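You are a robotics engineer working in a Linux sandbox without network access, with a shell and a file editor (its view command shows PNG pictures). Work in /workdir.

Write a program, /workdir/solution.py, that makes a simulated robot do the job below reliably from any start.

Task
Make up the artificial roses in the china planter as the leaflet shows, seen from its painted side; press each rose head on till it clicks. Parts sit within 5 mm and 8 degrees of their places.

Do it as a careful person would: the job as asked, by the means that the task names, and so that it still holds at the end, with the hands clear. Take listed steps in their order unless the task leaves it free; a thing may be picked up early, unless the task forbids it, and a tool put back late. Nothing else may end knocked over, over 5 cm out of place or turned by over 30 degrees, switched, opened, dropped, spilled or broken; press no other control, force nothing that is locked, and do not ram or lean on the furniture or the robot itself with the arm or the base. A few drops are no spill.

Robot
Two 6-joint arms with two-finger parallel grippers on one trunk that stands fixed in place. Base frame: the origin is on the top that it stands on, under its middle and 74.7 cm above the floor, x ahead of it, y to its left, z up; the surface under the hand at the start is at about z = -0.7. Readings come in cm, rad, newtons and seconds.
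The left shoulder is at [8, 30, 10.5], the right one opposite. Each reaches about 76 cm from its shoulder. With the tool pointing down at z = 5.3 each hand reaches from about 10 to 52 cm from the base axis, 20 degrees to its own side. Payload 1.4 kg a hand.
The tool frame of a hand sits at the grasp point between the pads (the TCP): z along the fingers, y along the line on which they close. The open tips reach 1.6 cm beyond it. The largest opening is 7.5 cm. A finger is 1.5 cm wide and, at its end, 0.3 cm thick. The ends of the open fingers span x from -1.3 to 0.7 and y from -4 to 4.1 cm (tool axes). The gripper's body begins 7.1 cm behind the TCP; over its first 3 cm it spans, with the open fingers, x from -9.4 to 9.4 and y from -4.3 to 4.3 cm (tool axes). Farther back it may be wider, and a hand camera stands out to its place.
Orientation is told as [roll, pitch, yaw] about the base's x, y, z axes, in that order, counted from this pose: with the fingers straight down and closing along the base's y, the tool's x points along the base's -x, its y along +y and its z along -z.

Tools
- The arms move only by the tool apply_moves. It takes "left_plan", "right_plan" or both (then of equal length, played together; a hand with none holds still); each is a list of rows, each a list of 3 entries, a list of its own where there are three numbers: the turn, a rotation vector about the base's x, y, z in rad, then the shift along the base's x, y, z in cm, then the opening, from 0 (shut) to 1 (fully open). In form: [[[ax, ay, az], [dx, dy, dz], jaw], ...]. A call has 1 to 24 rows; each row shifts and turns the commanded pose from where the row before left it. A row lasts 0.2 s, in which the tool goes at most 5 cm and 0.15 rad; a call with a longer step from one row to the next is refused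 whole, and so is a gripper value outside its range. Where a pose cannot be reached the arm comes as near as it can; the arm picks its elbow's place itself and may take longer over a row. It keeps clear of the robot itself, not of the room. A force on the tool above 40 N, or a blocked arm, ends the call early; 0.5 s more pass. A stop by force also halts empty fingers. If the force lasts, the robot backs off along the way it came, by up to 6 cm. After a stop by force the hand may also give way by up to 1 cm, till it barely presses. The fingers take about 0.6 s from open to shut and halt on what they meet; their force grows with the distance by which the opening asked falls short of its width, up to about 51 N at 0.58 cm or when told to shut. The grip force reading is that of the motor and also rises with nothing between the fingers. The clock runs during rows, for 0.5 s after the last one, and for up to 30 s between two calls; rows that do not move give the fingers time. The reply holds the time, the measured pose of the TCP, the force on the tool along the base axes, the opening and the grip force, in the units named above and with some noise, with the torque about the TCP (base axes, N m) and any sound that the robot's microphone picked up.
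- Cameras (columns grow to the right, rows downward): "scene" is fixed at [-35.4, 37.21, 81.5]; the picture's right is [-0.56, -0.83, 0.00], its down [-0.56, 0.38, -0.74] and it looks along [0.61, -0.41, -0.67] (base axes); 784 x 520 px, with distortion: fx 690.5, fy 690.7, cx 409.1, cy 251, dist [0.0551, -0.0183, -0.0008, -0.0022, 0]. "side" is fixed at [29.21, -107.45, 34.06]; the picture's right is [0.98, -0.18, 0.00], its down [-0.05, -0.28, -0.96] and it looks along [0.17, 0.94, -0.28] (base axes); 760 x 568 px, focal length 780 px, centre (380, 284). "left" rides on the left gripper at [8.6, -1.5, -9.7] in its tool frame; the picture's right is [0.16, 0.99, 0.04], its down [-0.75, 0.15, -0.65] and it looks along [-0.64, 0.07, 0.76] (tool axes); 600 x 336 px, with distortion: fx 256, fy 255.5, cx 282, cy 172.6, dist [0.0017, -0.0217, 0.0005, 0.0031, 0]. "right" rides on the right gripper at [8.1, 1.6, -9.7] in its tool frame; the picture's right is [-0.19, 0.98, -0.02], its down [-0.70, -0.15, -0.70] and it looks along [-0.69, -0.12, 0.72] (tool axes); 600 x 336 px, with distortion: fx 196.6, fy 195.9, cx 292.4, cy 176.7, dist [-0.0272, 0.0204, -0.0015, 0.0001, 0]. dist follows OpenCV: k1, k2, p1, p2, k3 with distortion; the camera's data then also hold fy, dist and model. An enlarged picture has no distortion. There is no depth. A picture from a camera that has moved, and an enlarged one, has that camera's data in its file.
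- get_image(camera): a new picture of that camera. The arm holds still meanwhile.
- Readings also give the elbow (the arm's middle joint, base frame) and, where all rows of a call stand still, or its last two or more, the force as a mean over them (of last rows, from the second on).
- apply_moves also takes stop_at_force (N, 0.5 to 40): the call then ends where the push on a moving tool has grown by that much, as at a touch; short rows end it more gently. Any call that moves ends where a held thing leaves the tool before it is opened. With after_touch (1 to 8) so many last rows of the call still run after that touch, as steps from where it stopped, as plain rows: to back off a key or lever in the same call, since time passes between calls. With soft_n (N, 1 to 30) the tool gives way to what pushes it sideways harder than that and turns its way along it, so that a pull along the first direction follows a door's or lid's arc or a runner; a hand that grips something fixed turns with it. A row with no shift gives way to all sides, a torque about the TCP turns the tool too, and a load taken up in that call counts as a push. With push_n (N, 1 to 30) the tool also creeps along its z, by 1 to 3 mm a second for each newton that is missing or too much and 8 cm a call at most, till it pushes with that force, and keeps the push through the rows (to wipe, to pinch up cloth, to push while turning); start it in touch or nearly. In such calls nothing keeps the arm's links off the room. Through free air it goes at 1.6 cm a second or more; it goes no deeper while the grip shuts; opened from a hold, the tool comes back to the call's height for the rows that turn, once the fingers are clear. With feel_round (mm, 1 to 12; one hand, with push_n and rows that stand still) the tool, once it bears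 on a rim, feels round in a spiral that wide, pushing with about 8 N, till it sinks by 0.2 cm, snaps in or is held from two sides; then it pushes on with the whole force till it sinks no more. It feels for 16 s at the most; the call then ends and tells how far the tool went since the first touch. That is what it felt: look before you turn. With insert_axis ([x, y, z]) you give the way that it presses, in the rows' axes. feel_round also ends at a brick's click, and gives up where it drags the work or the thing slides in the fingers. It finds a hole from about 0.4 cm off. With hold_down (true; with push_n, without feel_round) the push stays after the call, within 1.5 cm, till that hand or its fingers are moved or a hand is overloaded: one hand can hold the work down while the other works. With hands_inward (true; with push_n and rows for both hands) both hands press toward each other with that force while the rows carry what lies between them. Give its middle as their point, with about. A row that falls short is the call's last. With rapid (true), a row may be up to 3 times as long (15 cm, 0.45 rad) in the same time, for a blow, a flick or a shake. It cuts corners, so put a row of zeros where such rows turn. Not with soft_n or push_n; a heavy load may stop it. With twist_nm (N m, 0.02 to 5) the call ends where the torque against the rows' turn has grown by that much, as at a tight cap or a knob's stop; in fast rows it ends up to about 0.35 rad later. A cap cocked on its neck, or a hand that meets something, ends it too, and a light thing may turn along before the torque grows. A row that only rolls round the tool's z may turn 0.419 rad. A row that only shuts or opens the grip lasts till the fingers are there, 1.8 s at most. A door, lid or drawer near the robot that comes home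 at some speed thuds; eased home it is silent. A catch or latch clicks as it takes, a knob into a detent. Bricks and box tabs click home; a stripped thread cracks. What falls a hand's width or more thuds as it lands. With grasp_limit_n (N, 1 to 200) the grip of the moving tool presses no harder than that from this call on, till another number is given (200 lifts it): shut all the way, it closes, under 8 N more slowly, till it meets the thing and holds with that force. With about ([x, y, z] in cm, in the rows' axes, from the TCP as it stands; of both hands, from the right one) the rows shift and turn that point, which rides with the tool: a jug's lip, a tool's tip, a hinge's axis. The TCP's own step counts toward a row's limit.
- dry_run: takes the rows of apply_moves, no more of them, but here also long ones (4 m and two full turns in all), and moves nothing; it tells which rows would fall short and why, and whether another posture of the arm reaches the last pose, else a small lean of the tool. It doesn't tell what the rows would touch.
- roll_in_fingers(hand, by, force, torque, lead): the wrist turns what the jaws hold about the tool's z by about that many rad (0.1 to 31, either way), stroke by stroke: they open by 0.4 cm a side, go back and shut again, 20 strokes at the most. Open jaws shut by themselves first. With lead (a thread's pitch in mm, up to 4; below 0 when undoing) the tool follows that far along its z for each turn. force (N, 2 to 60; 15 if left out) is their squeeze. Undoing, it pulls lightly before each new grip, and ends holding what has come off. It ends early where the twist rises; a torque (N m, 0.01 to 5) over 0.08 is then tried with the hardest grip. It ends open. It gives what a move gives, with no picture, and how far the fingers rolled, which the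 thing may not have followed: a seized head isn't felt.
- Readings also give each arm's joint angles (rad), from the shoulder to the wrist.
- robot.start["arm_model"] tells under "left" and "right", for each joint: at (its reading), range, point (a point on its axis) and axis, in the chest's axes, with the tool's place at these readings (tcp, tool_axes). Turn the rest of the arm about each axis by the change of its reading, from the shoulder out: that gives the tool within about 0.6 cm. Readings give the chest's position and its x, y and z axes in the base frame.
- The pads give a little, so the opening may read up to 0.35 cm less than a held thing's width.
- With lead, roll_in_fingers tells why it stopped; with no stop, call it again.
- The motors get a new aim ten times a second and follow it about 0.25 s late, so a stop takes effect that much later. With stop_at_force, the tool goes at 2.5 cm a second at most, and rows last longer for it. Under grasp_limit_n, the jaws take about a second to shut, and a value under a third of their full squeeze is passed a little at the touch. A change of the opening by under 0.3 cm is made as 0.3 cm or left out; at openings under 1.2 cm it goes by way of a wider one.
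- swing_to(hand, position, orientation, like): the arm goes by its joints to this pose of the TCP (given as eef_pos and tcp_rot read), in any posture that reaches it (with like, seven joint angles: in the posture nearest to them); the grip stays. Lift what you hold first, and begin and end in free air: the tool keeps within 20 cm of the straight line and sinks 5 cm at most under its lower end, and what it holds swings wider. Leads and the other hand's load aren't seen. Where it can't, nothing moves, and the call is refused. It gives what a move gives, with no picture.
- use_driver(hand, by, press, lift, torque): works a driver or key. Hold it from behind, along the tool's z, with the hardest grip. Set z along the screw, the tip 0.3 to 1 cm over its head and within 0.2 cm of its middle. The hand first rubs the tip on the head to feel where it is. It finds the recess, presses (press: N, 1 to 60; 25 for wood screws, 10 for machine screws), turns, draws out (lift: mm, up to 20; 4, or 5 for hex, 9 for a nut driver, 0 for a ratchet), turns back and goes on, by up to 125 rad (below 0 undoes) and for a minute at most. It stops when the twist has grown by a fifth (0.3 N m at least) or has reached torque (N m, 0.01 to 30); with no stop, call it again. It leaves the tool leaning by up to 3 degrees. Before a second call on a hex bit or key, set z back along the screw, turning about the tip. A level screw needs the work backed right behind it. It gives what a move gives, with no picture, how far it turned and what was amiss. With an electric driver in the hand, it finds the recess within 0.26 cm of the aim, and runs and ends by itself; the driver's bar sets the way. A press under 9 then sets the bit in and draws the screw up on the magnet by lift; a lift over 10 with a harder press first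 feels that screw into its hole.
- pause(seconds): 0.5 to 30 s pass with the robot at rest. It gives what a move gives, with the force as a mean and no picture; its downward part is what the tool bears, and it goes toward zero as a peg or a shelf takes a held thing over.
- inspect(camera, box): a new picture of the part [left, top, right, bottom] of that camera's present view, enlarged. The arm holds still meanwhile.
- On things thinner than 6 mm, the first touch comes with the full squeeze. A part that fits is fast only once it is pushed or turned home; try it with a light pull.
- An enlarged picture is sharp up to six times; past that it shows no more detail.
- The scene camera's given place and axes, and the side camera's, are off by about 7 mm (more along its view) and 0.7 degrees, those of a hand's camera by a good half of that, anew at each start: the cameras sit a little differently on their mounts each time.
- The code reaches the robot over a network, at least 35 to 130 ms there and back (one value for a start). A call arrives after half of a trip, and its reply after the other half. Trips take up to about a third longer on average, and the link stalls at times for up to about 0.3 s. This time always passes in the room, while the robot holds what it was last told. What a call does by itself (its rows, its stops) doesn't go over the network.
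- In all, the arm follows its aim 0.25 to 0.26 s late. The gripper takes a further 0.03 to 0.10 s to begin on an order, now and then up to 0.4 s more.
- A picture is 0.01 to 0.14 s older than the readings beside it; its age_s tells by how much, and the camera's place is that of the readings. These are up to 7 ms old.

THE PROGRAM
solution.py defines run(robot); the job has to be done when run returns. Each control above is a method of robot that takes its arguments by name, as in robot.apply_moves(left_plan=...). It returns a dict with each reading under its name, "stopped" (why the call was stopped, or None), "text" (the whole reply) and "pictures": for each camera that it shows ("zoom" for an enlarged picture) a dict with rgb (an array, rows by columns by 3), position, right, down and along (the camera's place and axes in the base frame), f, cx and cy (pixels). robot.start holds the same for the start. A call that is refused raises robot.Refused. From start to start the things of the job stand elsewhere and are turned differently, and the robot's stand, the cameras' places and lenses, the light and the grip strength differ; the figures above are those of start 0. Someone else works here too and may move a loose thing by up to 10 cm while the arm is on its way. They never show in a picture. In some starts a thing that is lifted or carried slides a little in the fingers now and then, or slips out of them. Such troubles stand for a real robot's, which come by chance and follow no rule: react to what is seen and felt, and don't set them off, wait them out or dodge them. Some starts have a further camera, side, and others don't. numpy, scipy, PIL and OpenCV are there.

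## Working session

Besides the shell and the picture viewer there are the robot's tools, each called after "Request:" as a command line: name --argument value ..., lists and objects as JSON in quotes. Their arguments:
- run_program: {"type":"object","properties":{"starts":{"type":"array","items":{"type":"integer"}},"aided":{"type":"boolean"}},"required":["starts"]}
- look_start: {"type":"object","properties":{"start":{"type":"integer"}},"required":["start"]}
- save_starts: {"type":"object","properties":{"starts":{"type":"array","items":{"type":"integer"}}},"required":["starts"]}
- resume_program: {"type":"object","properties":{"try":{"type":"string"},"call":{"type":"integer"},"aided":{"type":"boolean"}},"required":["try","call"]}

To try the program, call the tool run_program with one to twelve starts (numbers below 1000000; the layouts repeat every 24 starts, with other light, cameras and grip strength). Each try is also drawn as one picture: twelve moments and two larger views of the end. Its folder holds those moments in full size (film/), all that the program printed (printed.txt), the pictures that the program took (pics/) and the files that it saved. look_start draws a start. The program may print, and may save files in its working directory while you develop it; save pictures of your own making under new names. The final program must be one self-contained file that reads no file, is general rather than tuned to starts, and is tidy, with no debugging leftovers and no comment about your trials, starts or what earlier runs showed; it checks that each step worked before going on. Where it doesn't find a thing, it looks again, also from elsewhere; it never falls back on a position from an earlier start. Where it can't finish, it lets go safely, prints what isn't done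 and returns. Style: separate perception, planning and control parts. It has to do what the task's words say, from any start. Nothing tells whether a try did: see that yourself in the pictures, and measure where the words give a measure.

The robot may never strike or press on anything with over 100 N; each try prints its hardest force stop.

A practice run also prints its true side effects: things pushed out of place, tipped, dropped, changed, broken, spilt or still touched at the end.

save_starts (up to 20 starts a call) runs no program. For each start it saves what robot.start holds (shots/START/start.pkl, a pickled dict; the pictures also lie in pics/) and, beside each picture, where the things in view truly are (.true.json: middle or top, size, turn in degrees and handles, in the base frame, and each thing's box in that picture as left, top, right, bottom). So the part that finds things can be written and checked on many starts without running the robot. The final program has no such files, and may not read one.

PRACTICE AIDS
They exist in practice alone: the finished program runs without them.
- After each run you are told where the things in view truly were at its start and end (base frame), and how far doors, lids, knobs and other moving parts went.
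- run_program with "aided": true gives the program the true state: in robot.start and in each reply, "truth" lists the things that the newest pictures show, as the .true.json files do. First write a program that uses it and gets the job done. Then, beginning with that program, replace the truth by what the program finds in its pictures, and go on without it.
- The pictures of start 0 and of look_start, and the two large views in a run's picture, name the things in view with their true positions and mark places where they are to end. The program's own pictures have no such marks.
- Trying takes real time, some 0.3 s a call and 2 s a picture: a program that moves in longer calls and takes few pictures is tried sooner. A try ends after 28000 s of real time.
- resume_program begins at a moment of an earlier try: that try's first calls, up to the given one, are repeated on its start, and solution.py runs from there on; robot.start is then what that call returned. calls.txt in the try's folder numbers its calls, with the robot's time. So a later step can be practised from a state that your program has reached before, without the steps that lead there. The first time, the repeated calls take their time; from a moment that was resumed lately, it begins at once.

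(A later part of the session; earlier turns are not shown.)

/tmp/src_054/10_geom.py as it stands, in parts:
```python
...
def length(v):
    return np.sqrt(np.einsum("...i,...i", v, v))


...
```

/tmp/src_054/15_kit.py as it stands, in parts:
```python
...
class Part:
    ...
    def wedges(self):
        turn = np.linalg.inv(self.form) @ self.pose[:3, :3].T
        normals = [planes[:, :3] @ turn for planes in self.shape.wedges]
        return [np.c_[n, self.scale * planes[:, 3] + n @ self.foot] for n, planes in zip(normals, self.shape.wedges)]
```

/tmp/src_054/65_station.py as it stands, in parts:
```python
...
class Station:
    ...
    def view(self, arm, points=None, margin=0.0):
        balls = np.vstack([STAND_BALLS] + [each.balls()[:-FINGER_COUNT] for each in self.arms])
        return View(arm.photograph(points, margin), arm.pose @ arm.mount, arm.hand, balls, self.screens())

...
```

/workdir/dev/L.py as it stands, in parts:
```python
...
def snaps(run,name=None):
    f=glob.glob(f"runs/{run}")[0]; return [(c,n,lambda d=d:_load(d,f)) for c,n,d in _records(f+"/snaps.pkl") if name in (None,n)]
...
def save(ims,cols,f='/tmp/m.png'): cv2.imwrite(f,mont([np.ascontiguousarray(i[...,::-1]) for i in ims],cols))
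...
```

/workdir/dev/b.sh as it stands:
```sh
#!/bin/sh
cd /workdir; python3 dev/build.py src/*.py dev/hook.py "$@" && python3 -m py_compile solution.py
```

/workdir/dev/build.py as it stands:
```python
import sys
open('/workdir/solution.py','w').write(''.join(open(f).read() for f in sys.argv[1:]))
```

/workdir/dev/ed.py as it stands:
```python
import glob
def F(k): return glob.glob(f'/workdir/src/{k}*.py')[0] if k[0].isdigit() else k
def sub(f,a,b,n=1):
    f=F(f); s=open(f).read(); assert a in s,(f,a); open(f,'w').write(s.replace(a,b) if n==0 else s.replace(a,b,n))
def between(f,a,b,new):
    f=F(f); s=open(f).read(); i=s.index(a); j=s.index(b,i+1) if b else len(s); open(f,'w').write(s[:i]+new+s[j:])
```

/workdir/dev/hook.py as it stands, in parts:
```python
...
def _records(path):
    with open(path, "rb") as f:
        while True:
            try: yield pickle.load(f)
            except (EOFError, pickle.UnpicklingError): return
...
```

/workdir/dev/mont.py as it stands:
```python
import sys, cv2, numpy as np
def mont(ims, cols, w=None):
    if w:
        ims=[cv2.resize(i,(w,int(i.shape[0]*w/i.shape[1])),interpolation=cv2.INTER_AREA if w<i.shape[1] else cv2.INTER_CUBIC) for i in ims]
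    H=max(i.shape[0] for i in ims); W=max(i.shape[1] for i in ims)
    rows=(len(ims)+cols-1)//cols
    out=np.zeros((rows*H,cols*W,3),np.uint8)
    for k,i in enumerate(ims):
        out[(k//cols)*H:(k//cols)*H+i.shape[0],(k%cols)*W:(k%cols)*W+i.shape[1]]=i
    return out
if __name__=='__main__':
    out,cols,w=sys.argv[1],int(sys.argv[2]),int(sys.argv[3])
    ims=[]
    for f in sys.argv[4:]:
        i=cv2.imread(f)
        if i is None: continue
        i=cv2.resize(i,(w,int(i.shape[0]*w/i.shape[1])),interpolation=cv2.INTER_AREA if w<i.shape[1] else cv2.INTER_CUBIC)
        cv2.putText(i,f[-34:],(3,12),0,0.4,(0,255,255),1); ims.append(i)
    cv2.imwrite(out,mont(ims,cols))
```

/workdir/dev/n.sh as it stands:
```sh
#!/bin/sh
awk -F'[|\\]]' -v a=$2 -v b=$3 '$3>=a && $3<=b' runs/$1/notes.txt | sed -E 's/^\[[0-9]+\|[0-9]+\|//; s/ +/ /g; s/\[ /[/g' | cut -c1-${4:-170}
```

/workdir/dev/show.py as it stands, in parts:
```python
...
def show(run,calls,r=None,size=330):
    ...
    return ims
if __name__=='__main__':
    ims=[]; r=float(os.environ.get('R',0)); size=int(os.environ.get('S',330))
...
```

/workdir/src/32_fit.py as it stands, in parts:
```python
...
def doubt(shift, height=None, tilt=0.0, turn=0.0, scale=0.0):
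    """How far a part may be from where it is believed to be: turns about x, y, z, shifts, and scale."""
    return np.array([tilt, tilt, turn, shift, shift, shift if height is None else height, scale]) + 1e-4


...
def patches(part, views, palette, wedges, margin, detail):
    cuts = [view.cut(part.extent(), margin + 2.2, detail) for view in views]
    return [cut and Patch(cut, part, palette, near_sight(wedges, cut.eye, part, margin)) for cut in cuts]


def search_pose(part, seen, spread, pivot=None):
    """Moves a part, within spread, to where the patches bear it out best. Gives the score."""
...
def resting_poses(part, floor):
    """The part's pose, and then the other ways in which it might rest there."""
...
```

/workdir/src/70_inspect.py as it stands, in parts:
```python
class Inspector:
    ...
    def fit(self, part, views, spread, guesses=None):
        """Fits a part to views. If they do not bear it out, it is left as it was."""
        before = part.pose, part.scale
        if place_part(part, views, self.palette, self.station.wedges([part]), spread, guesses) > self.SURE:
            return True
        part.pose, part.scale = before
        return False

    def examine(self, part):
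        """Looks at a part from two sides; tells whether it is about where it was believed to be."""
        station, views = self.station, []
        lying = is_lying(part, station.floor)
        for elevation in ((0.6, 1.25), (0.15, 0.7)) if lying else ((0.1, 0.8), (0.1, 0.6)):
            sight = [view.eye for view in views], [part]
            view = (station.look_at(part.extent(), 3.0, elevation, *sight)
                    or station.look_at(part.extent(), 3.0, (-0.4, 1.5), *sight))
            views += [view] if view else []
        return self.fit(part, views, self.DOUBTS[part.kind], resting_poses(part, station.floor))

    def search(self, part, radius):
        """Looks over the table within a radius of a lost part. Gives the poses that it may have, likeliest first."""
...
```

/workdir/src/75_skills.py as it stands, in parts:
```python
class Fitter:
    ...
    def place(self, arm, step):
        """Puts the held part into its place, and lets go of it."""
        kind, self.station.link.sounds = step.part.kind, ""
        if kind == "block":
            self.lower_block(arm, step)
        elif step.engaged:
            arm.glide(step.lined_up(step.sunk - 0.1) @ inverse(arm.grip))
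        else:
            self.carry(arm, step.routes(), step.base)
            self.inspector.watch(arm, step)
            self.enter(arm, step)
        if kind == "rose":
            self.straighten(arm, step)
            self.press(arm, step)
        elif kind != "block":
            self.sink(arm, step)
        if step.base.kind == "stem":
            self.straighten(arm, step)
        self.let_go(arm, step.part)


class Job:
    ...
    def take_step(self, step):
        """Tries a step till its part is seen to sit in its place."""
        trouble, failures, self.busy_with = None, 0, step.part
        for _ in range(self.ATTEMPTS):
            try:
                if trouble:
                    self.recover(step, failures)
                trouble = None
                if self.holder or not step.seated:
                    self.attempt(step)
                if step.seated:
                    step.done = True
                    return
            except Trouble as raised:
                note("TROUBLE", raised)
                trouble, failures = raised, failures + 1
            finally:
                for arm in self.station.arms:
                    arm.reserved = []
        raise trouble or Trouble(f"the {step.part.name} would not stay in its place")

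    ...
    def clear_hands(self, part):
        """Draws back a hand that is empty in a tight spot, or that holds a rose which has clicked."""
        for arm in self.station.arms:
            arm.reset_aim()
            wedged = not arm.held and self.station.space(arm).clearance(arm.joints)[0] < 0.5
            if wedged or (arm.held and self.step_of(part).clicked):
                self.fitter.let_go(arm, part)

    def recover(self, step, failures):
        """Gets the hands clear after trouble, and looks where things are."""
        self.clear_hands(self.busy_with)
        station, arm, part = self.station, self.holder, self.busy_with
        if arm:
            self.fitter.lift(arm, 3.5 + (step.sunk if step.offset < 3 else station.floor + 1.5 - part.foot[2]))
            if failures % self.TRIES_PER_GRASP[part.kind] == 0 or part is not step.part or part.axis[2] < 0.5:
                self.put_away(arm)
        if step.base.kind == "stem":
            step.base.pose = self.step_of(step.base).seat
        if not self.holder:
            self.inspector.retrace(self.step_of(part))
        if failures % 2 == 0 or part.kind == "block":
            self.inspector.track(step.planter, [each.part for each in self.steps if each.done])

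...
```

View /tmp/m.png

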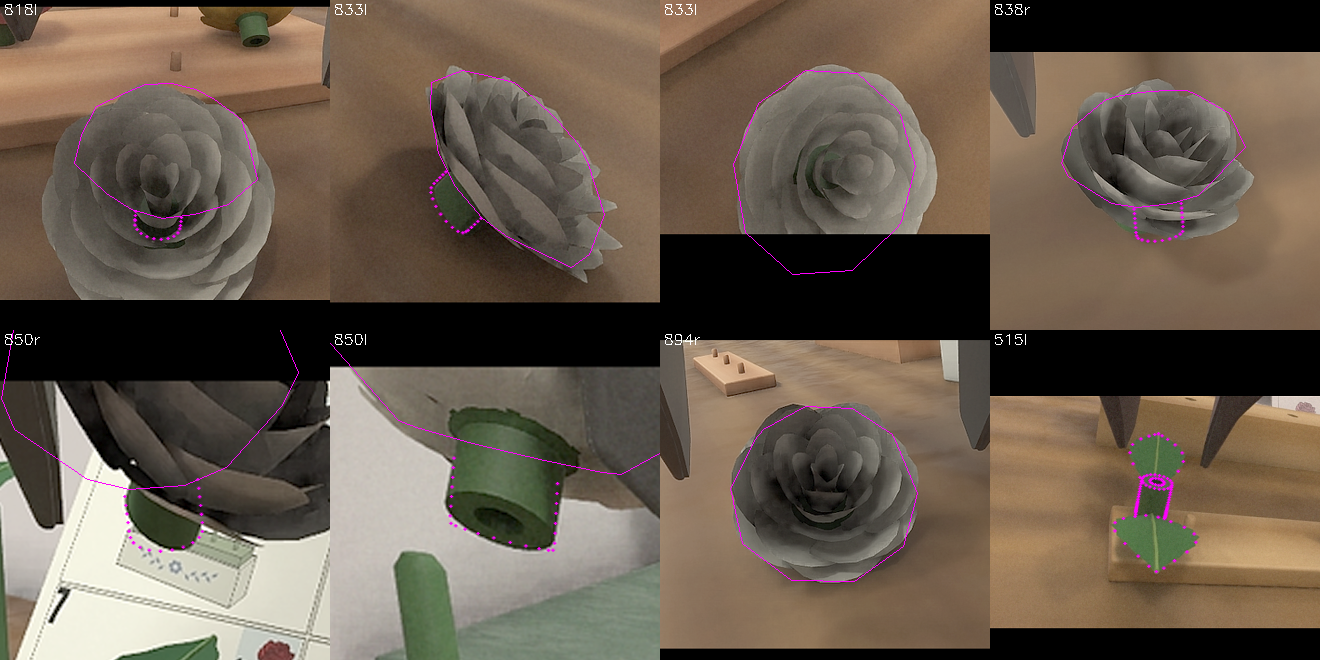

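```bash
cd /workdir && grep -n "white rose" runs/055_start201/notes.txt | sed -E 's/ +/ /g' | cut -c1-160 | head -12; cat src/30_colour.py; sed -n '/^REST_POSES/,+8p;/^FLAT_POSES/,+4p;/^PETALS/,+3p' src/15_kit.py
```

```text
9:[146|22|100] white rose [0.58, 0.39, 0.31] [0.98, 0.71]
21:[331|54|136] white rose [0.6, 0.31, 0.26] [1.0]
46:[594|96|228] place white rose 0.85 0.89 [25.05 -3.41 -0.11] [-0.09 -0.01 1. ]
276:[1472|145|813] take white rose -1.17 left tilt 0.6 [-0.2 0.2 2.61] [25.05 -3.41 -0.11] None
277:[1479|146|818] place white rose 0.7 0.89 [24.76 -2.95 -0.4 ] [-0.09 -0.01 1. ]
280:[1486|146|824] TROUBLE the fingers missed the white rose
281:[1494|147|833] place white rose 0.63 0.93 [24.73 -1.15 1.44] [-0.93 0.25 0.27]
282:[1497|150|833] take white rose -2.35 right tilt 0.83 [ 0.26 -0.26 2.54] [24.73 -1.15 1.44] None
283:[1505|150|838] place white rose 0.61 0.89 [23.98 -1.56 1.42] [-0.93 0.24 0.27]
294:[1586|152|886] place white rose 1.02 0.95 [29.49 19.06 0.05] [-0.16 -0.69 0.71]
296:[1598|159|890] take white rose -4.69 right tilt 0.07 [-0.03 0.03 2.7 ] [29.49 19.06 0.05] [14.36 10.09 -0.29]
297:[1606|159|894] place white rose 0.92 0.62 [29.32 17.95 0.34] [-0.16 -0.69 0.71]


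# ---- Colours ----

def ramp(value, low, high):
    return np.clip((value - low) / (high - low), 0, 1)


def tones(rgb, white):
    """Log ratios of red and of blue to green, and log brightness, all against the white of paper."""
    level = np.log(rgb.astype(np.float32) / np.float32(white) + 0.02)
    return np.stack([level[..., 0] - level[..., 1], level[..., 2] - level[..., 1], level.max(-1)], -1)


def paper_white(flat):
    return np.median(flat.reshape(-1, 3), axis=0)


PRINTED_TONES = np.array([[0.78, 0.1], [0.44, 0.15], [0.25, -0.6], [-0.44, 0.17], [0.03, -0.06]])


def read_colours(flat, white):
    """The roses' colours from left to right in a flattened picture of the leaflet, or None."""
    tone, readings = blur(tones(flat, white), 0.3 * SHEET_DETAIL), []
    for dx, dy, stretch in grid(np.linspace(-1, 1, 11), np.linspace(-0.8, 0.8, 9), [-0.05, 0, 0.05]):
        places = (SHEET_ROSES + stretch * (SHEET_ROSES - SHEET_ROSES[2]))[:, :2] + [dx, dy]
        costs = cdist(sample(tone, places[None] * SHEET_DETAIL)[0, :, :2], PRINTED_TONES)
        pairs = linear_sum_assignment(costs ** 2)
        readings.append((costs[pairs].mean(), [ROSE_COLOURS[k] for k in pairs[1]]))
    misfit, colours = min(readings)
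    note("colours", misfit, colours)
    return colours if misfit < 0.3 else None


class Palette:
    """Tells the kit's colours from those of this table in this light."""

    BINS = np.array([60, 80, 28])

    def __init__(self, whites, views):
        self.whites, seen = whites, []
        self.blush = None           # the redness between that of the pink rose and that of the red one
        cells = grid(np.arange(8, 58, 0.7), np.arange(-62, 42, 0.7), [0.5])
        for view in views:
            pixels = view.project(cells[view.shows(cells)])
            if len(pixels):
                seen.append(tones(sample(view.rgb, pixels[None])[0], whites[view.hand]))
        seen = np.vstack(seen)
        self.table = np.median(seen[seen[:, 0] > 0.1, :2], axis=0)
        share = np.bincount(self.bins(seen), minlength=self.BINS.prod()).reshape(self.BINS) / len(seen)
        self.rare = np.float32(1 / (1 + (ndimage.gaussian_filter(share, 0.6) / 1.5e-4) ** 2)).ravel()

    def bins(self, tone):
        index = np.clip((tone + [1.0, 3.0, 3.5]) / [0.05, 0.05, 0.15], 0, self.BINS - 1).astype(int)
        return index @ [self.BINS[1] * self.BINS[2], self.BINS[2], 1]

    def mask(self, view, colour):
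        """How surely each pixel has the colour, from 0 to 1. Red and pink count as one till both are found."""
        tone = tones(blur(view.rgb, 0.7), self.whites[view.hand])
        red, blue, light = np.moveaxis(tone, -1, 0)
        if colour == "green":
            return ramp(-red, 0.02, 0.13) * ramp(-blue, 0.03, 0.17)
        if colour == "blue":
            return ramp(-red, 0.15, 0.35) * ramp(blue, -0.1, 0.1)
        if colour == "ruffled":
            return self.mask(view, "white") * ramp(blur(np.abs(blur(light, 0.7) - blur(light, 3.0)), 3.0), 0.012, 0.03)
        if colour == "paint":
            return ramp(blue - red, 0.2, 0.5)
        redness = ramp(red - blue, 0.0, 3.0)
        if colour == "redness":
            return redness
        if colour == "yellow":
            hue = ramp(-blue, 0.5, 0.75) * ramp(red, 0.0, 0.12) * ramp(-blue - 1.2 * red, 0.0, 0.2)
            return hue * self.rare[self.bins(tone)]
        if colour in ("red", "pink"):
            hue = ramp(red, 0.25, 0.42) * ramp(blue + red, 0.1, 0.35) * self.rare[self.bins(tone)]
            beyond = 0.0 if self.blush is None else (redness - self.blush) * (1 if colour == "red" else -1)
            return hue * ramp(beyond, -0.07, 0.0)
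        if colour == "table":
            return ramp(-length(tone[..., :2] - self.table), -0.3, -0.15)
        warmth = np.float32(tone[..., :2] @ self.table / (self.table @ self.table))
        pale = ramp(-np.hypot(red - 0.04, blue + 0.05), -0.27, -0.17) * ramp(-warmth, -0.68, -0.45)
        return pale * (ramp(light, -2.1, -1.6) if colour == "white" else ramp(light, -1.3, -0.8))
PETALS = ((1.3, 1.1), (2.35, 2.0), (2.0, 2.9), (1.15, 3.5))
ROSE_COLOURS = ("red", "pink", "yellow", "blue", "white")
BOARD_HEIGHT = 1.5          # the kit's flat boards may lie anywhere on the table
RACK, RACK_FLOOR, RACK_HOLES = np.array([21.5, 3.6, 3.8]), 0.6, 4.16 * np.arange(-2, 3)
REST_POSES = {"planter": [np.eye(3)], "block": rot_x(np.array([0, math.pi / 2])),
              "stem": rot_y(np.array([0, 1.55, -1.55])), "leaf": rot_x(np.array([0, 1.08, -1.08, math.pi])),
              "rose": [np.eye(3), *rot_exp(np.kron([[0.8], [1.57]], heading(np.arange(6) * math.pi / 3))), rot_x(math.pi)]}
FLAT_POSES = {"block": [np.eye(3)], "stem": [rot_y(math.pi / 2)], "leaf": [np.eye(3), rot_x(math.pi)],
FLAT_POSES = {"block": [np.eye(3)], "stem": [rot_y(math.pi / 2)], "leaf": [np.eye(3), rot_x(math.pi)],
              "rose": [np.eye(3), rot_x(math.pi)]}
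              "rose": [np.eye(3), rot_x(math.pi)]}




class Part:
class Part:
    """One thing of the kit, and where it is believed to be."""
```

```bash
cd /workdir && cat > /tmp/t.py <<'E'
exec(open('dev/show.py').read().split("if __name__")[0])
ims=show('055_start201',[228])
for c,n,l in snaps('055_start201','fit'):
  if c in (228,833):
    I,part,views,spread,guesses=l()
    seen=patches(part,views,I.palette,I.station.wedges([part]),1.4,12)
    for p in seen:
        ims.append(cv2.resize(np.uint8(255*np.clip(p.maps[...,[3,2,3]],0,1)),(330,330))); ims.append(cv2.resize(p.view.rgb,(330,330)))
    for g in guesses:
        part.pose=g; a=part.axis
        s=search_pose(part,seen,np.maximum(spread,doubt(0,0,.2,.2))); print(c,a,round(s,2),part.foot,part.axis)
save(ims,4)
E
python3 /tmp/t.py; python3 - <<'E'
exec(open('/workdir/dev/L.py').read())
r=next(_records('runs/055_start201/calls.pkl'))
for t in r[3]['truth']: 
    if 'rose' in t['name']: print(t)
E
```

```text
  place white rose 0.86 0.89 [25.05 -3.36 -0.13] [-0.09 -0.02  1.  ]
228 [-0.  0.  1.] 0.78 [25.27 -3.88 -0.49] [-0.06  0.18  0.98]
228 [ 0.   -0.72  0.7 ] 0.78 [24.9  -2.38  0.  ] [ 0.02 -0.46  0.89]
228 [ 0.62 -0.36  0.7 ] 0.72 [24.62 -3.11 -0.03] [ 0.19 -0.13  0.97]
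228 [0.62 0.36 0.7 ] 0.7 [24.91 -3.83 -0.71] [0.46 0.52 0.72]
228 [-0.    0.72  0.7 ] 0.64 [25.34 -4.01  0.2 ] [-0.21  0.75  0.63]
228 [-0.62  0.36  0.7 ] 0.68 [25.7  -4.56  0.03] [-0.34  0.45  0.83]
228 [-0.62 -0.36  0.7 ] 0.72 [25.74 -2.33  0.27] [-0.52 -0.4   0.76]
228 [ 0.01 -1.    0.  ] 0.74 [25.14 -0.55  1.71] [-0.11 -0.99  0.02]
228 [ 0.87 -0.5   0.  ] 0.6 [22.76 -2.06  1.87] [ 0.87 -0.5  -0.  ]
228 [0.86 0.5  0.  ] 0.58 [24.18 -3.79  0.75] [0.78 0.6  0.17]
228 [-0.01  1.    0.  ] 0.78 [25.39 -3.87  2.22] [ 0.05  0.89 -0.45]
228 [-0.87  0.5   0.  ] 0.61 [26.41 -4.04  1.81] [-0.87  0.48  0.05]
228 [-0.86 -0.5   0.  ] 0.73 [26.49 -2.21  2.35] [-0.78 -0.62 -0.1 ]
228 [ 0. -0. -1.] 0.64 [25.39 -3.95  3.8 ] [-0.06  0.42 -0.91]
833 [-0.09 -0.01  1.  ] 0.69 [23.08 -2.1  -0.05] [-0.27  0.35  0.9 ]
833 [ 0.04 -0.72  0.7 ] 0.64 [22.94 -2.18 -0.71] [ 0.18 -0.54  0.82]
833 [ 0.64 -0.33  0.7 ] 0.41 [22.33 -2.24 -0.63] [ 0.58 -0.08  0.81]
833 [0.6  0.39 0.7 ] 0.5 [22.04 -2.16  0.06] [0.39 0.43 0.82]
833 [-0.04  0.72  0.7 ] 0.75 [23.42 -1.92  0.26] [-0.49  0.47  0.73]
833 [-0.64  0.33  0.7 ] 0.52 [24.16 -2.26  1.23] [-0.77  0.54  0.33]
833 [-0.6  -0.39  0.7 ] 0.53 [23.15 -2.01 -0.56] [-0.49 -0.37  0.79]
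833 [ 0.05 -1.    0.  ] 0.37 [23.98 -0.94  0.66] [-0.02 -0.96  0.28]
833 [ 0.89 -0.46  0.  ] 0.08 [21.74 -4.51  0.5 ] [ 0.95 -0.18  0.24]
833 [0.84 0.54 0.  ] 0.3 [22.32 -3.01  1.58] [0.69 0.69 0.22]
833 [-0.05  1.    0.  ] 0.3 [24.55 -4.2   2.81] [-0.43  0.78 -0.46]
833 [-0.89  0.46  0.  ] 0.58 [24.72 -1.8   1.64] [-0.91  0.39  0.15]
833 [-0.84 -0.54  0.  ] 0.41 [24.16 -1.33  1.32] [-0.8  -0.6  -0.03]
833 [ 0. -0. -1.] 0.38 [24.3  -3.36  3.3 ] [-0.32  0.17 -0.93]
{'name': 'blue rose head', 'centre': [49.6, -8.0, 1.2], 'size': [4.8, 4.8, 3.5], 'yaw': 128.0, 'tilt': 0, 'foot_top_z': [-0.6, 2.9]}
{'name': 'pink rose head', 'centre': [39.5, -3.3, 2.2], 'size': [4.8, 4.8, 3.5], 'yaw': -100.0, 'tilt': 0, 'foot_top_z': [0.4, 3.9]}
{'name': 'red rose head', 'centre': [35.7, -29.4, 1.2], 'size': [4.8, 4.8, 3.5], 'yaw': -8.0, 'tilt': 0, 'foot_top_z': [-0.6, 2.9]}
{'name': 'yellow rose head', 'centre': [41.1, -16.3, 2.2], 'size': [4.8, 4.8, 3.5], 'yaw': 134.0, 'tilt': 0, 'foot_top_z': [0.4, 3.9]}
{'name': 'white rose head', 'centre': [25.2, -3.0, 1.2], 'size': [4.8, 4.8, 3.5], 'yaw': -59.0, 'tilt': 0, 'foot_top_z': [-0.6, 2.9]}
```

View /tmp/m.png

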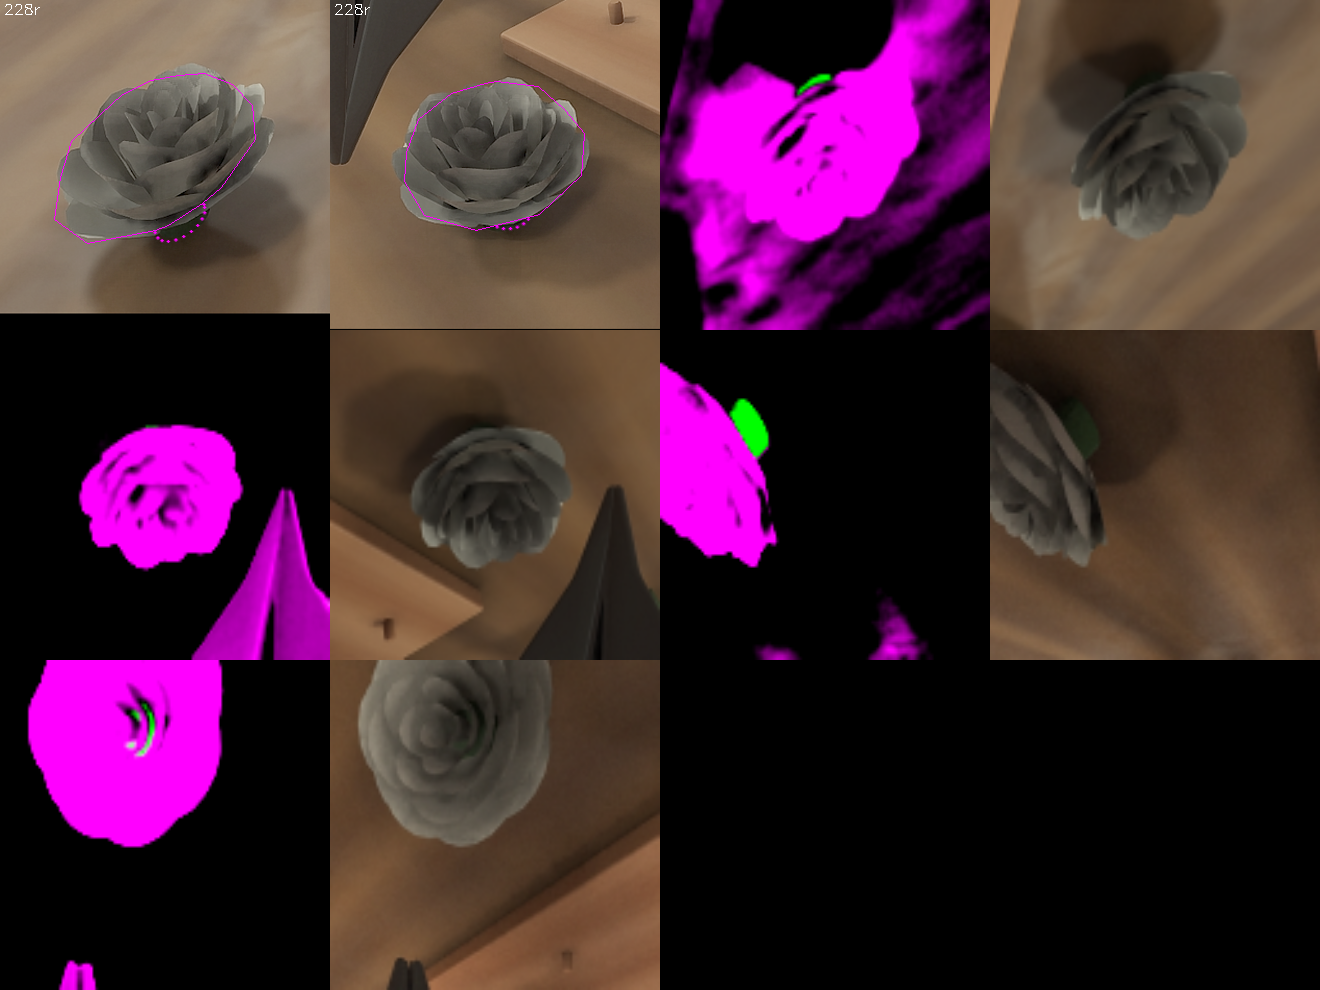

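```bash
cd /workdir && python3 - <<'E'
import sys; sys.path.insert(0,'dev')
from ed import *
sub('70','''    def examine(self, part):
        """Looks at a part from two sides; tells whether it is about where it was believed to be."""
        station, views = self.station, []
''','''    def examine(self, part, again=True):
        """Looks at a part from two sides, and again if it was well off. Tells whether it is near its believed place."""
        station, middle, views = self.station, part.middle, []
''')
sub('70','''        return self.fit(part, views, self.DOUBTS[part.kind], resting_poses(part, station.floor))

    def search''','''        found = self.fit(part, views, self.DOUBTS[part.kind], resting_poses(part, station.floor))
        if found and again and length(part.middle - middle) > 1.5:
            self.examine(part, again=False)
        return found

    def search''')
E
dev/n.sh 055_start198 886 1075 160 | grep -v -E "enter|press|sink"
```

```text
888] TROUBLE the white rose did not click
892] carry -0.58 [-1.11 -0.12 2.5 0.11 0.07 0.12]
910] place white rose 0.78 0.79 [21.25 1.05 1.92] [-0.83 0.55 0.1 ]
914] place planter 1.85 [0.78 0.88] 0.85 [39.13 4.08 -0.46] [-0. -0. 1.]
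914] take white rose -31.3 right tilt 1.4 [0.43 -0.25 2.37] [21.25 1.05 1.92] [43.39 -36.22 -0.07]
918] place white rose 1.05 1.0 [20.85 0.34 1.86] [-0.73 0.67 0.11]
918] confirm [0.08 0.54 0.08]
923] grip [-0.01 -0.03 -0.01] 4.96 [0.1 0.2 2. ] 17.7
925] carry -0.49 [-0.17 0.31 2.01 0.29 -0.08 -0.13]
939] place white rose 1.14 0.86 [42.98 -35.8 2.15] [0.97 -0.02 0.22]
939] take white rose -15.94 right tilt 1.8 [0.42 -0.24 2.17] [42.98 -35.8 2.15] [27.33 8.35 3.12]
942] place white rose 1.19 0.9 [42.73 -35.79 2.26] [0.98 -0.02 0.22]
942] confirm [0.18 0. -0.2 ]
948] grip [-0.08 -0.01 -0.01] 4.96 [-0.8 0.2 0.8] 18.1
950] carry -1.49 [1.35 0.78 1.36 1.07 0.51 -1.45]
966] place white rose 0.82 0.36 [27.9 7.99 3.07] [-0.63 0.3 -0.72]
966] take white rose -18.08 right tilt 1.8 [0.42 -0.24 2.17] [27.9 7.99 3.07] [27.37 8.49 3.12]
969] place white rose 0.74 0.78 [27.72 8.14 3.09] [-0.61 0.34 -0.72]
969] confirm [-0.18 -0.14 -0.13]
975] grip [0.09 -0.02 0.03] 4.83 [-0.6 -0.2 1.5] 16.2
977] carry -1.44 [1.35 0.72 1.48 0.95 0.51 -1.57]
991] place white rose 0.79 0.66 [27.98 8.18 2.2 ] [-0.95 0.26 -0.16]
991] take white rose -16.49 right tilt 1.4 [-0.43 -0.25 2.37] [27.98 8.18 2.2 ] [22.28 3.42 -0.07]
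995] place white rose 0.74 0.51 [29.41 7.98 2.28] [-0.95 0.26 -0.16]
995] TROUBLE the white rose is not where it was
1001] place white rose 0.63 0.63 [28.5 7.89 1.9 ] [-0.94 0.28 -0.19]
1001] take white rose -16.56 right tilt 1.4 [-0.43 -0.25 2.37] [28.5 7.89 1.9 ] [18.18 -0.13 -0.07]
1004] place white rose 0.67 0.51 [29.45 8.09 1.99] [-0.94 0.27 -0.19]
1004] confirm [0.82 -0.44 0.23]
1010] grip [0.01 -0.1 0.02] 4.9 [-0.4 -1.6 -0.2] 17.2
1012] carry -0.44 [1.19 0.09 2.23 0.34 0.26 0.49]
1013] !! apply_moves stopped in row 12 (right hand): the held thing left the tool; the commanded pose is now the measured one None
1015] TROUBLE the white rose slipped out of the fingers
1024] place white rose 0.59 0.31 [24.82 2.77 7.28] [-0.41 0.9 0.16]
1046] white rose [0.35, 0.11, 0.09] [0.58]
1046] white rose [0.39, 0.13, 0.08] [0.64]
1046] white rose [0.39, 0.13, 0.11] [0.69]
1050] place white rose 0.67 0.82 [29.19 7.65 3.39] [-0.2 0.2 -0.96]
1055] place planter 1.44 [0.76 0.74] 0.66 [38.94 4.15 -0.4 ] [-0. -0. 1.]
1055] take white rose -30.28 left tilt 2.84 [-0.23 0.13 -0.54] [29.19 7.65 3.39] [25.55 0.28 34.76]
1060] place white rose 0.76 0.66 [29. 8.08 3.32] [-0.2 0.2 -0.96]
1060] confirm [0.02 -0.43 0.2 ]
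1066] !! apply_moves stopped in row 1 (left hand): the held thing left the tool; the commanded pose is now the measured one None
1068] TROUBLE the left arm stopped short: stopped in row 1 (left hand): the held thing left the tool; the commanded pose is now the measured one
```

```bash
cd /workdir && cat runs/0[45]*/notes.txt | grep '!!' | sed -E 's/^.*!! //; s/row [0-9]+/row/; s/(left|right) hand/hand/' | cut -c1-150 | sort | uniq -c | sort -rn | head; cat runs/05[45]*/notes.txt | grep -B1 'None snap' | grep press | awk '{print $3}' | sort -n | uniq -c
```

```text
    225 apply_moves None snap
      9 apply_moves stopped in row (hand): the held thing left the tool; the commanded pose is now the measured one None
      2 apply_moves stopped in row (hand): the held thing left the tool; the commanded pose is now the measured one thud
      2 apply_moves None thud
     69 4.0
     43 7.5
      1 11.0
      1 25.0
```

```bash
cd /workdir && python3 - <<'E'
import sys; sys.path.insert(0,'dev')
from ed import *
sub('75','''        kind, self.station.link.sounds = step.part.kind, ""
''','''        kind = step.part.kind
''')
sub('75','''        trouble, failures, self.busy_with = None, 0, step.part
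''','''        trouble, failures, self.busy_with, self.station.link.sounds = None, 0, step.part, ""
''')
sub('75','''        self.clear_hands(self.busy_with)
        station, arm''','''        step.clicked = step.part.kind == "rose" and self.station.link.clicked
        self.clear_hands(self.busy_with)
        station, arm''')
E
dev/b.sh && rm -rf /tmp/src_055b && cp -r src /tmp/src_055b; df -h /workdir | tail -1; du -sh runs
```

```text
/dev/vda        252G   14G   68G  17% /
12G	runs
```

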